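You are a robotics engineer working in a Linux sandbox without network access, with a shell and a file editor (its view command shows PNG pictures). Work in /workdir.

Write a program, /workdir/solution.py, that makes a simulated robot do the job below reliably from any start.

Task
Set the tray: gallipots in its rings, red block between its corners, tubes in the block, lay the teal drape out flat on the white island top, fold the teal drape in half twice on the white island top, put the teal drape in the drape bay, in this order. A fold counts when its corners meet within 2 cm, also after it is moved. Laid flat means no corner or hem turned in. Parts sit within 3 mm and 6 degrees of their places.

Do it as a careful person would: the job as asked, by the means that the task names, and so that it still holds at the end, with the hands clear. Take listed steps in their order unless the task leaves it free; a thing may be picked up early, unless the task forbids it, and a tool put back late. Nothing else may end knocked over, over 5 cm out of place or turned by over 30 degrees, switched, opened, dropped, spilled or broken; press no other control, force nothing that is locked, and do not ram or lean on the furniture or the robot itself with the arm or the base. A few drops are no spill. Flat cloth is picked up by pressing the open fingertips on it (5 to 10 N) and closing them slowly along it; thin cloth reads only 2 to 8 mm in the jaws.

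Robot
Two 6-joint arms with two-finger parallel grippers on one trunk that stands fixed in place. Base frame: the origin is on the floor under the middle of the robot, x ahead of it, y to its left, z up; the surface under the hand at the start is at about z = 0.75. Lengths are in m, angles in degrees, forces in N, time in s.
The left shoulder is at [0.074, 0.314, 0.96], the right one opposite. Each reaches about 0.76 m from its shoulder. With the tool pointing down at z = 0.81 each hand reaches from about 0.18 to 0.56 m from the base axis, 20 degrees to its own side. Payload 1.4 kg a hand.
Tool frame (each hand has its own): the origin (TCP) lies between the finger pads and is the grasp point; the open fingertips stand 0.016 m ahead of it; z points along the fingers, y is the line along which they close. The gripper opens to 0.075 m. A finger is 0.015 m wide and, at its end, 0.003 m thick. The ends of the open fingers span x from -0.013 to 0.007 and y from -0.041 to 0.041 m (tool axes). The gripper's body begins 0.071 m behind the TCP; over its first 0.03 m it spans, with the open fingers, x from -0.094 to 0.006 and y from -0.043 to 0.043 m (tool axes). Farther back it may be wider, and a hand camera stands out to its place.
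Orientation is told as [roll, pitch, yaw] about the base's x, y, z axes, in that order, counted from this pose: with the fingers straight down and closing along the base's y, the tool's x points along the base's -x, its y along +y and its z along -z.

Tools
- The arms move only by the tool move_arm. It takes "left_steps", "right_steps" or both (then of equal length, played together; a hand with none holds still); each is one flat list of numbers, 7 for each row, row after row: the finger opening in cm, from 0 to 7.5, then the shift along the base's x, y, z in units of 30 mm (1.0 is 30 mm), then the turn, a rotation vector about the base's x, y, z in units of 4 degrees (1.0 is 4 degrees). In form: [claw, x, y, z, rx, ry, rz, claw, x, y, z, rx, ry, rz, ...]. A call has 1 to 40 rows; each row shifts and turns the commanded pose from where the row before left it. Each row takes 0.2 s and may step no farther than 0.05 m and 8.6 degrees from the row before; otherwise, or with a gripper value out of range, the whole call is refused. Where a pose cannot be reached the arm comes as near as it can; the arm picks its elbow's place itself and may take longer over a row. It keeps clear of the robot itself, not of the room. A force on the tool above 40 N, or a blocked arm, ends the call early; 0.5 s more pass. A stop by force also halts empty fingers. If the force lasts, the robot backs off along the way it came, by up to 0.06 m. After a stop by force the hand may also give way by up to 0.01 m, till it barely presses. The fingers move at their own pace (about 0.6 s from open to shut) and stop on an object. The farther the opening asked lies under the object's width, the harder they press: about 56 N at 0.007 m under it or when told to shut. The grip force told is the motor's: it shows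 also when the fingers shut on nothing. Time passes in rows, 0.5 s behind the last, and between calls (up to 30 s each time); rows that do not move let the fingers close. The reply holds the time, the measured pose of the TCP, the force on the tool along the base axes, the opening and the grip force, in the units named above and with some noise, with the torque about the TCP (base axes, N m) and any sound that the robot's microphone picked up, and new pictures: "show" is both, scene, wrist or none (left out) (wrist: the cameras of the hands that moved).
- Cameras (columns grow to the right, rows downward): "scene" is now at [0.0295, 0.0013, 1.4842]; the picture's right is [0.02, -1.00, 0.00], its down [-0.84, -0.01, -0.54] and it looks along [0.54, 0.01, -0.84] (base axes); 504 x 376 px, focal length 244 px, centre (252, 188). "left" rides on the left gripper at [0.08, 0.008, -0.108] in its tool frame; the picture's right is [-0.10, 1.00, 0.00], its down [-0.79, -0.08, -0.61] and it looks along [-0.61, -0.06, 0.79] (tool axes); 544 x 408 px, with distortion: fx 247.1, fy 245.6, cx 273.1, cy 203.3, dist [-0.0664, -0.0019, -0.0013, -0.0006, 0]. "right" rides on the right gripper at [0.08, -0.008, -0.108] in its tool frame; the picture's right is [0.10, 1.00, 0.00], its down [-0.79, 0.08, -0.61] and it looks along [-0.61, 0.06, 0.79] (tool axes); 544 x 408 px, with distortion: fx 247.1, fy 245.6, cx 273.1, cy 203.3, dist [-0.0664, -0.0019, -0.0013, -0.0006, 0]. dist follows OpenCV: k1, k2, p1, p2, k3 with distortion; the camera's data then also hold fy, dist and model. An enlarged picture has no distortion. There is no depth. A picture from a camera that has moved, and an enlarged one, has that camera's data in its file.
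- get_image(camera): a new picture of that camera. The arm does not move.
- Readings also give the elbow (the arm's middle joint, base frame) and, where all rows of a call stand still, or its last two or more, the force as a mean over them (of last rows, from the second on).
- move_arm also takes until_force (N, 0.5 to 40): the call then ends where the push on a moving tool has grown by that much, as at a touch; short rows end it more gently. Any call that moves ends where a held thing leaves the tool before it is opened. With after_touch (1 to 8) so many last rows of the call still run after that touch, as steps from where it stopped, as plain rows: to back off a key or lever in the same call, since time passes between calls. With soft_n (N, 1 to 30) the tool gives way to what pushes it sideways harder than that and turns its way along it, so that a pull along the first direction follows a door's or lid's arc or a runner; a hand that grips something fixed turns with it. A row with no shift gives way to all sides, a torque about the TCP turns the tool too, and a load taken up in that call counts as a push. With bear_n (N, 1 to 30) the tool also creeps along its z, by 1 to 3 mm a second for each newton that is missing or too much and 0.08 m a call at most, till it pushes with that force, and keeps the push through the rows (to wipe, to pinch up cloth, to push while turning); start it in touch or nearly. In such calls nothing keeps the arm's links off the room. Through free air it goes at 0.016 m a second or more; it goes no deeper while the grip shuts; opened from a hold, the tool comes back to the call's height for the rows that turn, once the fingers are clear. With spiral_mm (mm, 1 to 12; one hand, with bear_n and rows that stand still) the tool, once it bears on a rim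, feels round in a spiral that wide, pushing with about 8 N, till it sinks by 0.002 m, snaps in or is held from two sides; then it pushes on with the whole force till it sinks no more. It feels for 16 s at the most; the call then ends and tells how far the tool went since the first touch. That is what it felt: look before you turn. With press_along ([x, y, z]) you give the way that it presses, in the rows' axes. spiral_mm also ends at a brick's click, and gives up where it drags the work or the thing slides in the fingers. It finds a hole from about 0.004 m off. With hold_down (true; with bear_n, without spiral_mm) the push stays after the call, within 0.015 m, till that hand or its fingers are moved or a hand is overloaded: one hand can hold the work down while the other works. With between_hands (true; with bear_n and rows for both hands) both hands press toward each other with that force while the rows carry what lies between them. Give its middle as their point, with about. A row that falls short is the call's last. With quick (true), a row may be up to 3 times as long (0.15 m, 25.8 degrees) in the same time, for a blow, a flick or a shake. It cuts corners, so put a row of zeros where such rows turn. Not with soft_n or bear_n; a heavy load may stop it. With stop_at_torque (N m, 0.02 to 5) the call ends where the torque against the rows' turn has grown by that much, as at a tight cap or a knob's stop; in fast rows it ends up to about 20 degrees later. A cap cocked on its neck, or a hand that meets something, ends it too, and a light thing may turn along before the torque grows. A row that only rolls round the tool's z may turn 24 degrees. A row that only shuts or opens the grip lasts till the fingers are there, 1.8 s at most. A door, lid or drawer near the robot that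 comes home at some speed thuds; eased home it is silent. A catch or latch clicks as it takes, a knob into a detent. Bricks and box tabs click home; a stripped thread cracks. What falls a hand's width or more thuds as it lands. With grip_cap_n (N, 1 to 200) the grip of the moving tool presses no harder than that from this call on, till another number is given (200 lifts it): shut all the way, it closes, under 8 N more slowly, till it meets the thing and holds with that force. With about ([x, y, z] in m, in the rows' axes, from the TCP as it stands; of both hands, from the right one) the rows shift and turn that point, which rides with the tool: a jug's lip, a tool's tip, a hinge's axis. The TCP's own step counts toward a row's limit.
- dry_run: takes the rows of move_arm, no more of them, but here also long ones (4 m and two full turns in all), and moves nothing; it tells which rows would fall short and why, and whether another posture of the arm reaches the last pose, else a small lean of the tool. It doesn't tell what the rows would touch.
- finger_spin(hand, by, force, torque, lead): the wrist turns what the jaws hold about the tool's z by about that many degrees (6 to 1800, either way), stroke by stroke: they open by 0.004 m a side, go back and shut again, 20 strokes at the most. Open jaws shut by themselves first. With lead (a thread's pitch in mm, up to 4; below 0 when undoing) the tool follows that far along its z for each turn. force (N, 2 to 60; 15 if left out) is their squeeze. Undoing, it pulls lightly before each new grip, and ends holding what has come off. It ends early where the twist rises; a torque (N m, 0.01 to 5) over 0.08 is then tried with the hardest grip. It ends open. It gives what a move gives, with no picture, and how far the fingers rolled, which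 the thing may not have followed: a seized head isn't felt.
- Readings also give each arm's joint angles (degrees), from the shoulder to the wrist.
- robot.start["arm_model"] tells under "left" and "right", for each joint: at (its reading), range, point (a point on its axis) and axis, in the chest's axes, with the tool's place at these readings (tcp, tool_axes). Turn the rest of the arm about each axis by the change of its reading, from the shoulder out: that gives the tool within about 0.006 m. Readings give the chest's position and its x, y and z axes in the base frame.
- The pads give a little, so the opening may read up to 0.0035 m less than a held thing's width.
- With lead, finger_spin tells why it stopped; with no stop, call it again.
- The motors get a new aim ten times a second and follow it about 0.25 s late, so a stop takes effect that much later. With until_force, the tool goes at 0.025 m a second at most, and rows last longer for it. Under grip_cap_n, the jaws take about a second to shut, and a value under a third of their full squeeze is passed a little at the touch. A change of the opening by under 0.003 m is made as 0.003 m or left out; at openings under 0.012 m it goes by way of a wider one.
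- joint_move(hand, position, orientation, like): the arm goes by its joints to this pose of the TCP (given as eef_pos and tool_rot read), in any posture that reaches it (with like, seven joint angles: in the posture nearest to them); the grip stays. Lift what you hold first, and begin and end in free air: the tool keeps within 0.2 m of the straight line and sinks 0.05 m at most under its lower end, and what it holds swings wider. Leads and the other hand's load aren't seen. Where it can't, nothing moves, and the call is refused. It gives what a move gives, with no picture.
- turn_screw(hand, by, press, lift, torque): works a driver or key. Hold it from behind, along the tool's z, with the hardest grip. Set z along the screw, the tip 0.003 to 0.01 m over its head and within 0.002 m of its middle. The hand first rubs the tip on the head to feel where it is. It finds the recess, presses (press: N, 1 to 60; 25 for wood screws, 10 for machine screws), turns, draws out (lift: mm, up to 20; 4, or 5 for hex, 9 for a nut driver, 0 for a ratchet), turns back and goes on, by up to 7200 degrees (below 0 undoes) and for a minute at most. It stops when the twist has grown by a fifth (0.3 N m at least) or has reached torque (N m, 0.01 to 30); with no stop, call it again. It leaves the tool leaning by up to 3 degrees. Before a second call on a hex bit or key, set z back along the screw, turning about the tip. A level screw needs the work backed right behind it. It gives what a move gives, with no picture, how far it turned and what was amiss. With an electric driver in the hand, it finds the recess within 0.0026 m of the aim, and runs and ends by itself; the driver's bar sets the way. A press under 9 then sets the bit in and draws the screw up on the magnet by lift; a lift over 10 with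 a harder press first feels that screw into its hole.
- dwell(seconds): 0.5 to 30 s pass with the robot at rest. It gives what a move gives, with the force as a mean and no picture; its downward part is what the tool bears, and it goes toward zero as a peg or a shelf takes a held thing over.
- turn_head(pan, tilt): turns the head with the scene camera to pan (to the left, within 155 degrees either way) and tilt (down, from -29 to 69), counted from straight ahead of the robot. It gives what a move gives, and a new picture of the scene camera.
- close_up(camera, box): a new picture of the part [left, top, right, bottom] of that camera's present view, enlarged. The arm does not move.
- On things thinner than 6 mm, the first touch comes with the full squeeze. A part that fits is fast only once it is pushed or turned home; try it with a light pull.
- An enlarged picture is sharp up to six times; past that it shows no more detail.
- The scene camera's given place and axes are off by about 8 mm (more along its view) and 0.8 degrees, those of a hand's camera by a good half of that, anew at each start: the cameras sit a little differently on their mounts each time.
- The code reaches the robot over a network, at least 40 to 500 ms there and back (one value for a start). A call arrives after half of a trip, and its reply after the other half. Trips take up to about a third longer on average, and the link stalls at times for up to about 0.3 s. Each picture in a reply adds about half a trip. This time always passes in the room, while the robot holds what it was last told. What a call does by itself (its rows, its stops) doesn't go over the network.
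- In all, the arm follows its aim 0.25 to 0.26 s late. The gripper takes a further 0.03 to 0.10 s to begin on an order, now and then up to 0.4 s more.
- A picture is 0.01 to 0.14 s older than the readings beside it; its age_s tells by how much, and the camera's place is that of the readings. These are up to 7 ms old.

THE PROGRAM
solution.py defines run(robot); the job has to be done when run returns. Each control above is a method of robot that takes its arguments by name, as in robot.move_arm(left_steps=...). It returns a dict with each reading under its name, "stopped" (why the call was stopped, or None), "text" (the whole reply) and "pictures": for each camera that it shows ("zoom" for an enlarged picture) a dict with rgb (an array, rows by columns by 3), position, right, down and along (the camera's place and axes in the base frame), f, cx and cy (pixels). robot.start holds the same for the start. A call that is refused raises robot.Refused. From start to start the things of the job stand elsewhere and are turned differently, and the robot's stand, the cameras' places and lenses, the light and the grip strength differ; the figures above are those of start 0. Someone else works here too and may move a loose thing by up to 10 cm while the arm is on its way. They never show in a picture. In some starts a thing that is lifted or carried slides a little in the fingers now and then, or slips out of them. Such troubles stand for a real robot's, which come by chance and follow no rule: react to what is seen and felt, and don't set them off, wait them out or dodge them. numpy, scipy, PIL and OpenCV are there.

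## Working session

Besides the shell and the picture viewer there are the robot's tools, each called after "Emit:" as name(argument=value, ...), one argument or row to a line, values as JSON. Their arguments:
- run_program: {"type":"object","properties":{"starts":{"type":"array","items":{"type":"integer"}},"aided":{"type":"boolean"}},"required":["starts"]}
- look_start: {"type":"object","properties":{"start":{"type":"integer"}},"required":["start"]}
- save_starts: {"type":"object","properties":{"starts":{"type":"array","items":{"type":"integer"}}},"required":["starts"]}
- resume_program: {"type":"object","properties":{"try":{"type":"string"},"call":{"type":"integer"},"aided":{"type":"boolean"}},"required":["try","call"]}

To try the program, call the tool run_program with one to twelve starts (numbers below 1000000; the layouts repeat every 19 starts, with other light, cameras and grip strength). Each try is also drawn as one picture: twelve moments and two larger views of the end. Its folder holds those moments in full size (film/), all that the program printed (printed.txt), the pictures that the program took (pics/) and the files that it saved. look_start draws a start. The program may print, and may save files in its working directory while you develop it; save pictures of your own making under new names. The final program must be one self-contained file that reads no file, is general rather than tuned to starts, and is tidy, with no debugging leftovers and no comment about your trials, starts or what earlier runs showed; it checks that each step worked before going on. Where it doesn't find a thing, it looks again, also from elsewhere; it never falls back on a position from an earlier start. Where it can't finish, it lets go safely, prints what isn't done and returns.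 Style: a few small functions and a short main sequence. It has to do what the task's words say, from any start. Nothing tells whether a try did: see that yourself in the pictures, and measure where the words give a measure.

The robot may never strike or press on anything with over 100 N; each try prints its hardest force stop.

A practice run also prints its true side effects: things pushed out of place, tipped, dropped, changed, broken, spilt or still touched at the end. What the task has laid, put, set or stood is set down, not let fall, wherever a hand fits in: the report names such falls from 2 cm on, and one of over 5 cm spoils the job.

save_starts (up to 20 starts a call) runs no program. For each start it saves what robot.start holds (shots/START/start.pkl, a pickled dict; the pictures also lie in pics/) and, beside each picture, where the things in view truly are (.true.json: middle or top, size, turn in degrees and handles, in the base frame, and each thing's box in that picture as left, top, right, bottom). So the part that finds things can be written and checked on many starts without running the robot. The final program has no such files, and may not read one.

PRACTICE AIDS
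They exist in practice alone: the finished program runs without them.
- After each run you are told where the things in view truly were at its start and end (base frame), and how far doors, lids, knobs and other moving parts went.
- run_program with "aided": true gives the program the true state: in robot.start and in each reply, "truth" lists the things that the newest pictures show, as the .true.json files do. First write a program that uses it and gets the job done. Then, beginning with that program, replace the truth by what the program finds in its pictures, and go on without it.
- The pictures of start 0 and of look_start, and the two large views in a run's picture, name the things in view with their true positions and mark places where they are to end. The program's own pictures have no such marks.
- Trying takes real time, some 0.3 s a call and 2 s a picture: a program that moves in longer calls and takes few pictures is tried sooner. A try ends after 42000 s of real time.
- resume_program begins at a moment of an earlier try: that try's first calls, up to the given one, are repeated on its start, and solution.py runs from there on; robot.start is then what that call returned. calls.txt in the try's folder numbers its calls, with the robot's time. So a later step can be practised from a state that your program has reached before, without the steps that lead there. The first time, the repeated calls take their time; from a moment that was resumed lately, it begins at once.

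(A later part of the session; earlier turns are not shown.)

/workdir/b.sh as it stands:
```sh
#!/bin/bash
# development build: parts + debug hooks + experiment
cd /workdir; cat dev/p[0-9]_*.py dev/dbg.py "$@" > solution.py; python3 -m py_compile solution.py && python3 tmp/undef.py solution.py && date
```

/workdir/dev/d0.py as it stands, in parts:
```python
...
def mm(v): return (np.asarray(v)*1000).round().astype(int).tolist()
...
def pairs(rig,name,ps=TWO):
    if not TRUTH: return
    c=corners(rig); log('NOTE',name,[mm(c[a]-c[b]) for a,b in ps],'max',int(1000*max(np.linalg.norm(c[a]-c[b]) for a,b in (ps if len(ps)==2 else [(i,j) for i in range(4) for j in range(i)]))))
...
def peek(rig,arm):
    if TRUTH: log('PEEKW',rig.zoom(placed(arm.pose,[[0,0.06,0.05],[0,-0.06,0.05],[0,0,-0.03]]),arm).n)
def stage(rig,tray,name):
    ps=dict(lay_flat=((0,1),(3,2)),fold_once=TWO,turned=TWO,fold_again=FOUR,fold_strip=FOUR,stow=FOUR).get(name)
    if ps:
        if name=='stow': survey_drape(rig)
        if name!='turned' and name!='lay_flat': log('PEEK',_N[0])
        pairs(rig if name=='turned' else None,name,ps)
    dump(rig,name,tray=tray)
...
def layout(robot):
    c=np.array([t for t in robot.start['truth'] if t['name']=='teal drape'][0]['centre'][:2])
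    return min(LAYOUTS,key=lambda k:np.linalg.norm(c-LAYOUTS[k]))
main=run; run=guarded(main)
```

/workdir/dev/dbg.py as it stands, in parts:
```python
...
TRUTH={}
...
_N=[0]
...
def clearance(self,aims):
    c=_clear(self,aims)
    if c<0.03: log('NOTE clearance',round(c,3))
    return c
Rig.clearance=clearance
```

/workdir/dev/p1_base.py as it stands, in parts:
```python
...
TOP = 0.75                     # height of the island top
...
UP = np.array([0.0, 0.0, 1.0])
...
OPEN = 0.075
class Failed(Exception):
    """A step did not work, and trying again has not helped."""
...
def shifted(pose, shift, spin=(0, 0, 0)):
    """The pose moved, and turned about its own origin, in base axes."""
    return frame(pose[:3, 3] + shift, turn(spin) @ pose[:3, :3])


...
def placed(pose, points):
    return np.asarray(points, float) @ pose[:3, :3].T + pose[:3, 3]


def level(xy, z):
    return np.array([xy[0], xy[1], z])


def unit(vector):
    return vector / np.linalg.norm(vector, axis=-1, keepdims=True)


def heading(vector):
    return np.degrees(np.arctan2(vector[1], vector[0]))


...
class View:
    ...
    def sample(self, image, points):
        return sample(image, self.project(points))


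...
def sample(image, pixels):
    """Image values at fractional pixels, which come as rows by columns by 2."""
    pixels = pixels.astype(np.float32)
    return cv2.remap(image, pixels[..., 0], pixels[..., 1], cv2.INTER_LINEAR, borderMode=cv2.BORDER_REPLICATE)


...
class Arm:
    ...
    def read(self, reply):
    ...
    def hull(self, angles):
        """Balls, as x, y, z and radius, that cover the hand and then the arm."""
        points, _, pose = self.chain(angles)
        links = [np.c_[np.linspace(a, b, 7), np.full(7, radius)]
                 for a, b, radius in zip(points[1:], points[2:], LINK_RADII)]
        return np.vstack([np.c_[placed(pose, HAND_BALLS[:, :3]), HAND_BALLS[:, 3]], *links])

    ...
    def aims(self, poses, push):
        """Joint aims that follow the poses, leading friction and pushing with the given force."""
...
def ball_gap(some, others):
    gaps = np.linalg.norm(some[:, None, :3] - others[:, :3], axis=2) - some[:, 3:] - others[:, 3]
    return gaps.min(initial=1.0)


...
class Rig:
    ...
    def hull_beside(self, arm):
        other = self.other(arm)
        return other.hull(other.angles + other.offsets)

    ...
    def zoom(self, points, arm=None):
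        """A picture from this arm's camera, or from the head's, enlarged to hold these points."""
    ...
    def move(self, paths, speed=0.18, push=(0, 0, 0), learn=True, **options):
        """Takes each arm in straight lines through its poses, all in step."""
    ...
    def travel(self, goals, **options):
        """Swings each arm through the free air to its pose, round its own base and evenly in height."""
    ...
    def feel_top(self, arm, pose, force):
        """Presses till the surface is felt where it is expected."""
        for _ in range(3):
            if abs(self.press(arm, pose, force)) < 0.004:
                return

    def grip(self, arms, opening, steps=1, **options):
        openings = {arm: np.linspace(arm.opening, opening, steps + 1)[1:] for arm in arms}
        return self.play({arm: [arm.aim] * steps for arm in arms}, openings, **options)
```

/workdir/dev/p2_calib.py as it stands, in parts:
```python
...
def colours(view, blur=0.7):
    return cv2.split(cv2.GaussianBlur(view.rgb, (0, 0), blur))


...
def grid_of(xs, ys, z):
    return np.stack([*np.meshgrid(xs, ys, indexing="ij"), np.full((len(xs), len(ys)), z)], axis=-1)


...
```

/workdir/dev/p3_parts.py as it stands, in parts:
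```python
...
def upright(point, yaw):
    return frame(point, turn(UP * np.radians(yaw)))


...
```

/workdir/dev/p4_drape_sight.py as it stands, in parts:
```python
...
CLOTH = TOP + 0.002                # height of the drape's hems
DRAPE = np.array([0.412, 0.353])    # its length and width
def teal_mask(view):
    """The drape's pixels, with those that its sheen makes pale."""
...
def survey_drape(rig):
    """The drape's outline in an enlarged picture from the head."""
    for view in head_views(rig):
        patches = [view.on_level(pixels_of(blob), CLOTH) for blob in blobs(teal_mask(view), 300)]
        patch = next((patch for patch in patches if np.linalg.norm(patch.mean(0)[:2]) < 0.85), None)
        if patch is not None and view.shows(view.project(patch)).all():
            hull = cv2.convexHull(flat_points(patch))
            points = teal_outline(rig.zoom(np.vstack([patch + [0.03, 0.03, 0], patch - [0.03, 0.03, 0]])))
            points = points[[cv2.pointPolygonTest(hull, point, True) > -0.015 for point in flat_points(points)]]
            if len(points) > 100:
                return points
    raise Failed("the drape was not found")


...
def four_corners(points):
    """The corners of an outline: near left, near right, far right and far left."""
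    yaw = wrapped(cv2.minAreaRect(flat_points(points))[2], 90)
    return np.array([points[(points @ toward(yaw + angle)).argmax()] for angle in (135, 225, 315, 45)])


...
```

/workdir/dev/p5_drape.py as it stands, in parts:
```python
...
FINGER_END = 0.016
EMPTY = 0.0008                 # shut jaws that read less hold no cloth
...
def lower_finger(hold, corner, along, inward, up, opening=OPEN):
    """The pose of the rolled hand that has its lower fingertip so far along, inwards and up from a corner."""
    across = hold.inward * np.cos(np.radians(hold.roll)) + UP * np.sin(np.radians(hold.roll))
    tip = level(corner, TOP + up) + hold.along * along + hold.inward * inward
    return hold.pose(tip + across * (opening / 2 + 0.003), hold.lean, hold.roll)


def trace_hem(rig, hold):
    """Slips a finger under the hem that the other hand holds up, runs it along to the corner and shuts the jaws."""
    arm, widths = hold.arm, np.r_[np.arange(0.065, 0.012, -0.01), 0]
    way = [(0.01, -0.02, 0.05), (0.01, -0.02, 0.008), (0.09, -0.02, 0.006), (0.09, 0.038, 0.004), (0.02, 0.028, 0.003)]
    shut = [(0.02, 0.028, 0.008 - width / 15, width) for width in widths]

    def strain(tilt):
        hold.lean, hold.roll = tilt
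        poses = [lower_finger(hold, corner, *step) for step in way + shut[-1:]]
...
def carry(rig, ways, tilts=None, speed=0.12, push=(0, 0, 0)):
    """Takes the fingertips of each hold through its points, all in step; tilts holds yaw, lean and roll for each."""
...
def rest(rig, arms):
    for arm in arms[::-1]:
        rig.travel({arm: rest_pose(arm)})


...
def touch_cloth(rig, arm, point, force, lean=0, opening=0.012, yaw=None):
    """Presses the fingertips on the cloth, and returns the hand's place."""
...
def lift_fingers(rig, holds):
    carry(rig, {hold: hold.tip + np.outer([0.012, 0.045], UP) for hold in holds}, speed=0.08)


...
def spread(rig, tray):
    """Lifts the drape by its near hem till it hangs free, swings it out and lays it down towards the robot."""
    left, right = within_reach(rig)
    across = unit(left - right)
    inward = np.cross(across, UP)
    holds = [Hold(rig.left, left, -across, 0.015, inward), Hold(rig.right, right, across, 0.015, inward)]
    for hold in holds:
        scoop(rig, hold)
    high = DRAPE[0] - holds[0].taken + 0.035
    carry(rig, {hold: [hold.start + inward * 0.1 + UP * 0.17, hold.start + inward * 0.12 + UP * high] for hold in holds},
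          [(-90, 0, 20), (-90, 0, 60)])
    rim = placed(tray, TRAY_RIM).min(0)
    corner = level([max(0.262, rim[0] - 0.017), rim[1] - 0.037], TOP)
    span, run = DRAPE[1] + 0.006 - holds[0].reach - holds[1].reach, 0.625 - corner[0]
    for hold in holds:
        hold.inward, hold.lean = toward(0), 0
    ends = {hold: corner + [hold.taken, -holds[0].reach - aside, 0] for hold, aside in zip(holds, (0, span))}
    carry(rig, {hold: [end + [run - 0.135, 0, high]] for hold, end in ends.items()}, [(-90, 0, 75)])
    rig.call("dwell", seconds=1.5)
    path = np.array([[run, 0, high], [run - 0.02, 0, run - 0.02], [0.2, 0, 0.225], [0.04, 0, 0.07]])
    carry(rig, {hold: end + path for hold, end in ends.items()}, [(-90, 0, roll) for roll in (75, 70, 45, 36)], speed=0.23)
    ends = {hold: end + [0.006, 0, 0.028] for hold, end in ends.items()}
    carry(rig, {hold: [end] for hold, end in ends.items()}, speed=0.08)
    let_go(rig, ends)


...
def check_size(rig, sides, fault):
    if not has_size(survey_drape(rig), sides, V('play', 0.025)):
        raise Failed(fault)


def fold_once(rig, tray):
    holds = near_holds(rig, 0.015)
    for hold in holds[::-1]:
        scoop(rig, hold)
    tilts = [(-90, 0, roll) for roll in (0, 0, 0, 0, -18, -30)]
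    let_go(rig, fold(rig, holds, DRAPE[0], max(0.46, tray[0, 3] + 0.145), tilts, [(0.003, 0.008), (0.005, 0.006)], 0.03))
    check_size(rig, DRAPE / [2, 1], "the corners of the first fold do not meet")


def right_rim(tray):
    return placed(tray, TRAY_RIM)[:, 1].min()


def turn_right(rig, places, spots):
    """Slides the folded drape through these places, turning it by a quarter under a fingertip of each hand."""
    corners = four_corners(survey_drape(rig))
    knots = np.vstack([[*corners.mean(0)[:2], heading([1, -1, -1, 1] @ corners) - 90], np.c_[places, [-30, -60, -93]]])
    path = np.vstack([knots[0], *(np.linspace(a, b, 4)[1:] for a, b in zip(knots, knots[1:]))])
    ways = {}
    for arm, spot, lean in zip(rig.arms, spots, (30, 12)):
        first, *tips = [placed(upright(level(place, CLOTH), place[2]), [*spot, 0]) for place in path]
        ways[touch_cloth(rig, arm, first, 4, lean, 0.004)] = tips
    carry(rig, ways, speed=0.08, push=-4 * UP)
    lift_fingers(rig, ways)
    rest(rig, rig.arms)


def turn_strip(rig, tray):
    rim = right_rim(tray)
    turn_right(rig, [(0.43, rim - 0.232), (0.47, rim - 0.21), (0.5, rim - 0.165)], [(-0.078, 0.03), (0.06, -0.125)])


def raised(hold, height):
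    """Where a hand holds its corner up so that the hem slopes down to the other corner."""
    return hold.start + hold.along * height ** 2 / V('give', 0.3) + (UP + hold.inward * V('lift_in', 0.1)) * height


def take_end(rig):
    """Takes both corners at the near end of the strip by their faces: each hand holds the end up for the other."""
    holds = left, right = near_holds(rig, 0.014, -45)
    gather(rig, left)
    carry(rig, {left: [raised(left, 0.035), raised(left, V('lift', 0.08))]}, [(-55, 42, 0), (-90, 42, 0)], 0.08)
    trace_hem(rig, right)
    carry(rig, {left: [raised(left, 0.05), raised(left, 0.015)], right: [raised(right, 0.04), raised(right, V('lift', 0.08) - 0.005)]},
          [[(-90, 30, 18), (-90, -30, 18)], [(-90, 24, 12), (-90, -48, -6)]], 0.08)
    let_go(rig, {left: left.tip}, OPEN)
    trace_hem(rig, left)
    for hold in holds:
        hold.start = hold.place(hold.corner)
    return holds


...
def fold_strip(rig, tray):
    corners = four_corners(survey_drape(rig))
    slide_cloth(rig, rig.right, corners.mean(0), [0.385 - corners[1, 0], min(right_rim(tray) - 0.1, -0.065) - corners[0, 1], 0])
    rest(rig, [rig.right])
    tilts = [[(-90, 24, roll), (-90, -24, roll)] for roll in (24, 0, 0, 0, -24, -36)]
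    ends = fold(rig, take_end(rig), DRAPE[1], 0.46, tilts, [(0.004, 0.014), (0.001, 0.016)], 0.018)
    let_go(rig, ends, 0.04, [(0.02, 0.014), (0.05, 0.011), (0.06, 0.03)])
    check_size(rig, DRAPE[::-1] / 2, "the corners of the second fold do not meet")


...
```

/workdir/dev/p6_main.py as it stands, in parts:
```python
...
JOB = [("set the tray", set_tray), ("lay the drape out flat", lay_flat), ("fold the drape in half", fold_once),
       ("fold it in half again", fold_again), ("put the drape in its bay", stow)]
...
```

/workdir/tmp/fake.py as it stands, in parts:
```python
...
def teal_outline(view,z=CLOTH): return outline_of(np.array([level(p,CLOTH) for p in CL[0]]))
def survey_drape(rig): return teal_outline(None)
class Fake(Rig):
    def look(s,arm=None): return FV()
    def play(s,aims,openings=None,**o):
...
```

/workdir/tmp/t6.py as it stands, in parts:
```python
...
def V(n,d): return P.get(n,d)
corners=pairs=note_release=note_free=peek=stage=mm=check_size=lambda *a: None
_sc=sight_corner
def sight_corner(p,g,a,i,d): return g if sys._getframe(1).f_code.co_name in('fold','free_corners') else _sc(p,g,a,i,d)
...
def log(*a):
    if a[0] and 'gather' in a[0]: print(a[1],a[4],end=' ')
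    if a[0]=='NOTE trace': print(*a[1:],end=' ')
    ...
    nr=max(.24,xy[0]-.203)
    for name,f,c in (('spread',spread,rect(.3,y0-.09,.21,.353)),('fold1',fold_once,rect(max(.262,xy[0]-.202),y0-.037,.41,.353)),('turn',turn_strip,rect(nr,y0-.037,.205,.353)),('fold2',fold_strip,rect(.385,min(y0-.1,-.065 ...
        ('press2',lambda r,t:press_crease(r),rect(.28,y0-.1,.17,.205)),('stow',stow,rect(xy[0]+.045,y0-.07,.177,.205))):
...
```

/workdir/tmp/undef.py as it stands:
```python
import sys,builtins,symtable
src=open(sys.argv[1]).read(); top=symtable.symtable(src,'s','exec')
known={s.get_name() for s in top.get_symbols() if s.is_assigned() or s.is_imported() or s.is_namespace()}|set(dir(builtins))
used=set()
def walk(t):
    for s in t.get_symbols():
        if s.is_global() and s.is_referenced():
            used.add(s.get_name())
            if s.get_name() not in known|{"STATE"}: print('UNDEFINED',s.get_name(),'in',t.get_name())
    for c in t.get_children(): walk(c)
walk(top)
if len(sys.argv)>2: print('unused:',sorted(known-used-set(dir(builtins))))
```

View /workdir/tmp/m.png

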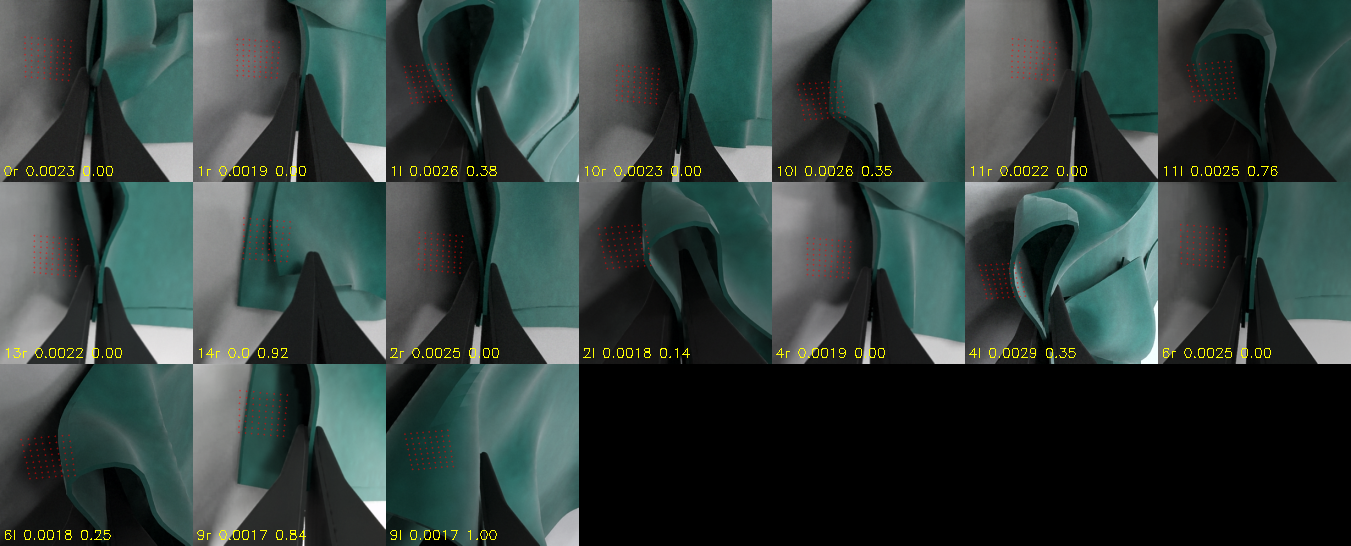

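```bash
cd /workdir && cat > tmp/ed.py <<'E'
import re
def load(n):
    global s,path
    import glob; path=glob.glob(f'/workdir/dev/{n}*.py')[0]; s=open(path).read()
def save(): open(path,'w').write(s)
def rep(a,b):
    global s
    assert s.count(a)==1,(s.count(a),a)
    s=s.replace(a,b); save()
def cut(name,new=''):
    global s
    m=re.search(rf'^def {name}\(.*?(?=^[^\s]|\Z)',s[:],re.S|re.M); s=s[:m.start()]+(new.strip('\n')+'\n\n\n' if new else '')+s[m.end():]; save()
E
python3 - <<'E'
exec(open('/workdir/tmp/ed.py').read())
load('p4')
rep('''def survey_drape(rig):
    """The drape's outline in an enlarged picture from the head."""''','''def picture_drape(rig):
    """An enlarged picture of the drape from the head, and the drape's outline in it."""''')
rep("points = teal_outline(rig.zoom(np.vstack([patch + [0.03, 0.03, 0], patch - [0.03, 0.03, 0]])))","close = rig.zoom(np.vstack([patch + [0.03, 0.03, 0], patch - [0.03, 0.03, 0]]))\n            points = teal_outline(close)")
rep('''                return points
    raise Failed("the drape was not found")
''','''                return close, points
    raise Failed("the drape was not found")


def survey_drape(rig):
    return picture_drape(rig)[1]
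''')
s+='''

def turned_hem(view, corners):
    """Points where the upper half of the folded drape has an edge well short of the far side."""
    back = unit([1, 1, -1, -1] @ corners)
    grid = np.linspace(corners[3], corners[2], 300)[12:-12] + np.arange(0.025, 0.095, 0.001)[:, None, None] * back
    shade = cv2.blur(np.log(view.sample(colours(view)[1], grid) + 10), (7, 1))
    edges = np.abs(shade[3:] - shade[:-3]) > 0.1
    return grid[3:][edges & (edges.any(0).sum() > 20)]
'''; save()
load('p5')
cut('trace_hem','''
def layer_left_behind(rig, arm):
    """Whether cloth shows beneath the lower one of the shut fingers."""
    view = rig.look(arm)
    beneath = grid_of(np.arange(0, 0.013, 0.002), np.arange(-0.022, -0.007, 0.002), FINGER_END)
    return view.sample(teal_mask(view).astype(np.float32), placed(arm.pose, beneath)).mean() > 0.2


def trace_hem(rig, hold, loose_layers):
    """Slips a finger under the hem that the other hand holds up, runs it along to the corner and shuts the jaws."""
    arm, widths = hold.arm, np.r_[np.arange(0.075, 0.012, -0.01), 0]
    beside = [(0.01, -0.02, 0.05), (0.01, -0.02, 0.005), (0.09, -0.02, 0.002)]

    def poses(steps):
        return [lower_finger(hold, corner, *step) for step in steps]

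    def strain(tilt):
        hold.lean, hold.roll = tilt
        worst = max(arm.strain(pose, rig.hull_beside(arm)) for pose in poses(beside + under + shut[-1:]))
        return worst + 0.1 * abs(hold.lean) - hold.roll
    for depth in (0.028, 0.034, 0.04, 0.034):
        under = [(0.095, depth + 0.01, 0), (0.02, depth, 0)]
        shut = [(0.02, depth, 0.007 * (1 - width / OPEN), width) for width in widths]
        points, arm.opening, hold.yaw = survey_drape(rig), OPEN, -90
        corner = points[(points @ (hold.along + hold.inward)).argmin()]
        leans = np.array([0, -12, -18, -24, -30]) * np.sign(hold.along[1])
        hold.lean, hold.roll = min(((lean, roll) for lean in leans for roll in (54, 48, 42)), key=strain)
        log('PEEK', _N[0]); log('NOTE trace', arm.side, hold.lean, hold.roll, round(min(999, strain((hold.lean, hold.roll)) + 54)), mm(corner[:2]))
        rig.travel({arm: poses(beside)[0]})
        rig.feel_top(arm, shifted(poses(beside)[0], -0.05 * UP), 4)
        seen = sight_corner(teal_outline(rig.look(arm)), corner, hold.along, hold.inward, 0.05)
        log('NOTE trace corner', None if seen is None else mm(seen - corner)[:2])
        corner = corner if seen is None else seen
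        rig.move({arm: poses(beside[1:])}, speed=0.08, learn=False)
        rig.move({arm: poses(under)}, speed=0.05, push=-V('drag', 1.5) * UP)
        if rig.play({arm: arm.aims(poses(shut), np.zeros(3))}, {arm: widths}):
            rig.grip([arm], 0)
        log('NOTE key traced', arm.side[0], arm.width); peek(rig, arm); pairs(rig, 't')
        if arm.width > EMPTY and not (loose_layers and layer_left_behind(rig, arm)):
            hold.reach, hold.taken, hold.start = 0.023, 0.014, level(hold.tip, TOP)
            return
        arm.opening = 0.02
        rig.move({arm: poses([(0.02, depth, 0.007, 0.02), (0.02, -0.015, 0.012, 0.02), (0.02, -0.015, 0.08, 0.02)])}, speed=0.06)
        rest(rig, [arm])
    raise Failed("the drape's corner could not be taken between the fingers")
''')
rep("trace_hem(rig, right)","trace_hem(rig, right, loose_layers=True)"); rep("trace_hem(rig, left)","trace_hem(rig, left, loose_layers=False)")
rep("holds[0].taken + 0.035","holds[0].taken + V('clear', 0.045)")
rep('''    path = np.array([[run, 0, high], [run - 0.02, 0, run - 0.02], [0.2, 0, 0.225], [0.04, 0, 0.07]])''','''    log(corners(rig) is None or None)
    path = np.array([[run, 0, high], [run, 0, high - V('drop', 0.026)], [run - 0.02, 0, run - 0.02], [0.2, 0, 0.225], [0.04, 0, 0.07]])''')
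rep("(75, 70, 45, 36)","(75, 75, 70, 45, 36)")
rep("def fold_once(",'''def unroll_hem(rig):
    """Strokes over the upper half of the folded drape, just above it, wherever its hem has stayed turned back."""
    for _ in range(6):
        view, points = picture_drape(rig)
        corners = four_corners(points)
        lip, way = turned_hem(view, corners), unit([-1, -1, 1, 1] @ corners)
        if not len(lip):
            return
        log('NOTE key lip', len(lip)); log('PEEK', _N[0]); pairs(None, 'key')
        across = np.cross(way, UP)
        aside = np.clip(np.median((lip - corners[3]) @ across), 0.055, DRAPE[1] - 0.055)
        back = np.percentile((corners[3] - lip) @ way, 90) + 0.025
        hold = touch_cloth(rig, rig.right, corners[3] + across * aside - way * back, 3, 0, OPEN, heading(way))
        carry(rig, {hold: level(hold.tip, CLOTH) + np.array([[0, 0.005], [back, 0.004]]) @ [way, UP]}, speed=0.04)
        lift_fingers(rig, [hold])
        rest(rig, [rig.right])
    raise Failed("the drape's hem stays turned back")


def fold_once(''')
rep("    check_size(rig, DRAPE / [2, 1]","    unroll_hem(rig)\n    check_size(rig, DRAPE / [2, 1]")
rep("[(0.003, 0.008), (0.005, 0.006)]","[(0.003, 0.010), (0.005, 0.003)]")
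cut('turn_right'); cut('turn_strip','''
def turn_strip(rig, tray):
    """Turns the folded drape to the right by a quarter, sliding it under the fingertips of both hands."""
    corners, rim = four_corners(survey_drape(rig)), right_rim(tray)
    knots = np.array([[*corners.mean(0)[:2], heading([1, -1, -1, 1] @ corners) - 90],
                      [0.43, rim - 0.232, -30], [0.47, rim - 0.21, -60], [0.5, rim - 0.165, -96]])
    path = np.vstack([knots[0], *(np.linspace(a, b, 4)[1:] for a, b in zip(knots, knots[1:]))])
    lefts, rights = np.swapaxes([placed(upright(level(place, CLOTH), place[2]), [[-0.078, 0.03, 0], [0.06, -0.125, 0]])
                                 for place in path], 0, 1)
    left = touch_cloth(rig, rig.left, lefts[0], 4, 30, 0.004)
    right = touch_cloth(rig, rig.right, rights[0], 4, 12, 0.004, V('turn_yaw', 75))
    tilts = [[(left.yaw, 30, 0), (right.yaw + angle, 12, 0)] for angle in path[1:, 2] - path[0, 2]]
    carry(rig, {left: lefts[1:], right: rights[1:]}, tilts, 0.08, -4 * UP)
    lift_fingers(rig, [left, right])
    rest(rig, rig.arms)
''')
rep("[0.385 - corners[1, 0], min(right_rim(tray) - 0.1, -0.065) - corners[0, 1], 0]","[0.395 - corners[:2, 0].min(), min(right_rim(tray) - 0.1, -0.1) - corners[0, 1], 0]")
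rep("[(0.004, 0.014), (0.001, 0.016)]","[(0.010, 0.013), (-0.006, 0.014)]")
E
python3 tmp/t6.py spread turn fold2 2>&1 | cut -c1-140 | uniq | head -50
```

```text
 036_start14 (0.428, 0.08)
   left J3 38 scoop<spread<attempt
Traceback (most recent call last):
  File "/workdir/tmp/t6.py", line 23, in <module>
    rig,tray=fake(run,xy); CL[0]=c; attempt(name,f,rig,tray)
                                    ~~~~~~~^^^^^^^^^^^^^^^^^
  File "/workdir/tmp/t6.py", line 11, in attempt
    try: f(*a); print('  ',name,'ok %.1fs'%(time.time()-t))
         ~^^^^
  File "sol", line 1520, in spread
  File "/workdir/tmp/t6.py", line 15, in log
    if a[0] and 'gather' in a[0]: print(a[1],a[4],end=' ')
                ^^^^^^^^^^^^^^^^
TypeError: argument of type 'bool' is not iterable
```

```bash
cd /workdir && python3 - <<'E'
exec(open('/workdir/tmp/ed.py').read())
load('p5')
rep("log(corners(rig) is None or None)","log(hang(rig))")
rep("[run - 0.02, 0, run - 0.02], [0.2, 0, 0.225]","[run, 0, high - 0.07], [run - 0.025, 0, run - 0.025],\n                     [0.2, 0, 0.225]")
rep("(75, 75, 70, 45, 36)","(75, 75, 75, 70, 45, 36)")
load('d0')
rep("def stage(","""def hang(rig):
    if TRUTH:
        c=corners(rig); m=c[:2].mean(0); log('NOTE key hang',mm(c[:2,2]-TOP),'C',mm(c[2]-level(c[1],TOP)),'D',mm(c[3]-level(c[0],TOP))); log('PEEKH',_N[0])
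def stage(""")
E
sed -i 's/^corners=pairs=/hang=layer_left_behind=unroll_hem=corners=pairs=/' tmp/t6.py
python3 tmp/t6.py spread turn fold2 2>&1 | cut -c1-140 | uniq | head -50
```

```text
 036_start14 (0.428, 0.08)
   left J3 38 scoop<spread<attempt
   left J3 33 carry<spread<attempt
   spread ok 4.7s
   turn ok 1.3s
l 36 right -18.0 54 2 None Traceback (most recent call last):
  File "/workdir/tmp/t6.py", line 23, in <module>
    rig,tray=fake(run,xy); CL[0]=c; attempt(name,f,rig,tray)
                                    ~~~~~~~^^^^^^^^^^^^^^^^^
  File "/workdir/tmp/t6.py", line 11, in attempt
    try: f(*a); print('  ',name,'ok %.1fs'%(time.time()-t))
         ~^^^^
  File "sol", line 1679, in fold_strip
  File "sol", line 1658, in take_end
  File "sol", line 1405, in trace_hem
TypeError: 'NoneType' object is not subscriptable
```

```bash
cd /workdir && sed -i 's/^_sc=sight_corner/mm=lambda v: []\n_sc=sight_corner/' tmp/t6.py; python3 tmp/t6.py spread turn fold2 2>&1 | cut -c1-140 | uniq | head -50
```

```text
 036_start14 (0.428, 0.08)
   left J3 38 scoop<spread<attempt
   left J3 33 carry<spread<attempt
   spread ok 4.4s
   turn ok 1.1s
l 36 right -18.0 54 2 [] left 30.0 48 9 []    fold2 ok 7.2s

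 036_start5 (0.478, 0.13)
   spread ok 2.2s
   turn ok 0.8s
l 36    left stand 0.143 obstacle -0.006 carry<take_end<fold_strip<attempt
right -18.0 54 2 [] left 12.0 54 1 []    fold2 ok 4.7s

 036_start17 (0.428, 0.23)
   spread ok 1.2s
   turn ok 0.7s
l 42 right -18.0 54 2 [] left 12.0 54 1 []    fold2 ok 4.1s

 036_start5 (0.478, 0.23)
   spread ok 1.2s
   turn ok 0.6s
l 42 right -18.0 54 2 [] left 12.0 54 1 []    fold2 ok 4.7s
```

```bash
cd /workdir && python3 - <<'E'
exec(open('/workdir/tmp/ed.py').read())
load('p5')
rep("{left: [raised(left, 0.035), raised(left, V('lift', 0.08))]}, [(-55, 42, 0), (-90, 42, 0)], 0.08)","{left: [raised(left, height) for height in (0.02, 0.04, 0.06, V('lift', 0.08))]},\n          [(yaw, 42, 0) for yaw in (-50, -62, -76, -90)], 0.1)")
rep("min(right_rim(tray) - 0.1, -0.1)","min(right_rim(tray) - 0.1, -0.12)")
load('dbg')
rep("    if c<0.03: log('NOTE clearance',round(c,3))\n","""    if c<0.03: log('NOTE key clearance',round(c,3))
    for a,L in aims.items():
        ob=min(ball_gap(a.hull(q+a.offsets),a.obstacles[a.obstacles[:,2]>TOP+0.015]) for q in L)
        if ob<0.004: log('NOTE key obstacle',a.side[0],round(ob,3),_N[0]+1)
""")
E
cat > dev/e40.py <<'E'
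JOB[0]=('x',set_tubes); P['play']=0.04
@guarded
def run(robot):
    if layout(robot)%2: P.update(lift_in=0.25)
    log('NOTE key V',len(P)); main(robot)
E
python3 tmp/t6.py fold2 2>&1 | cut -c1-140 | uniq | grep obst; ./b.sh dev/d0.py dev/e40.py
```

```text
l 36    left stand 0.161 obstacle -0.002 carry<take_end<fold_strip<attempt
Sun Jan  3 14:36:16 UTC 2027
```

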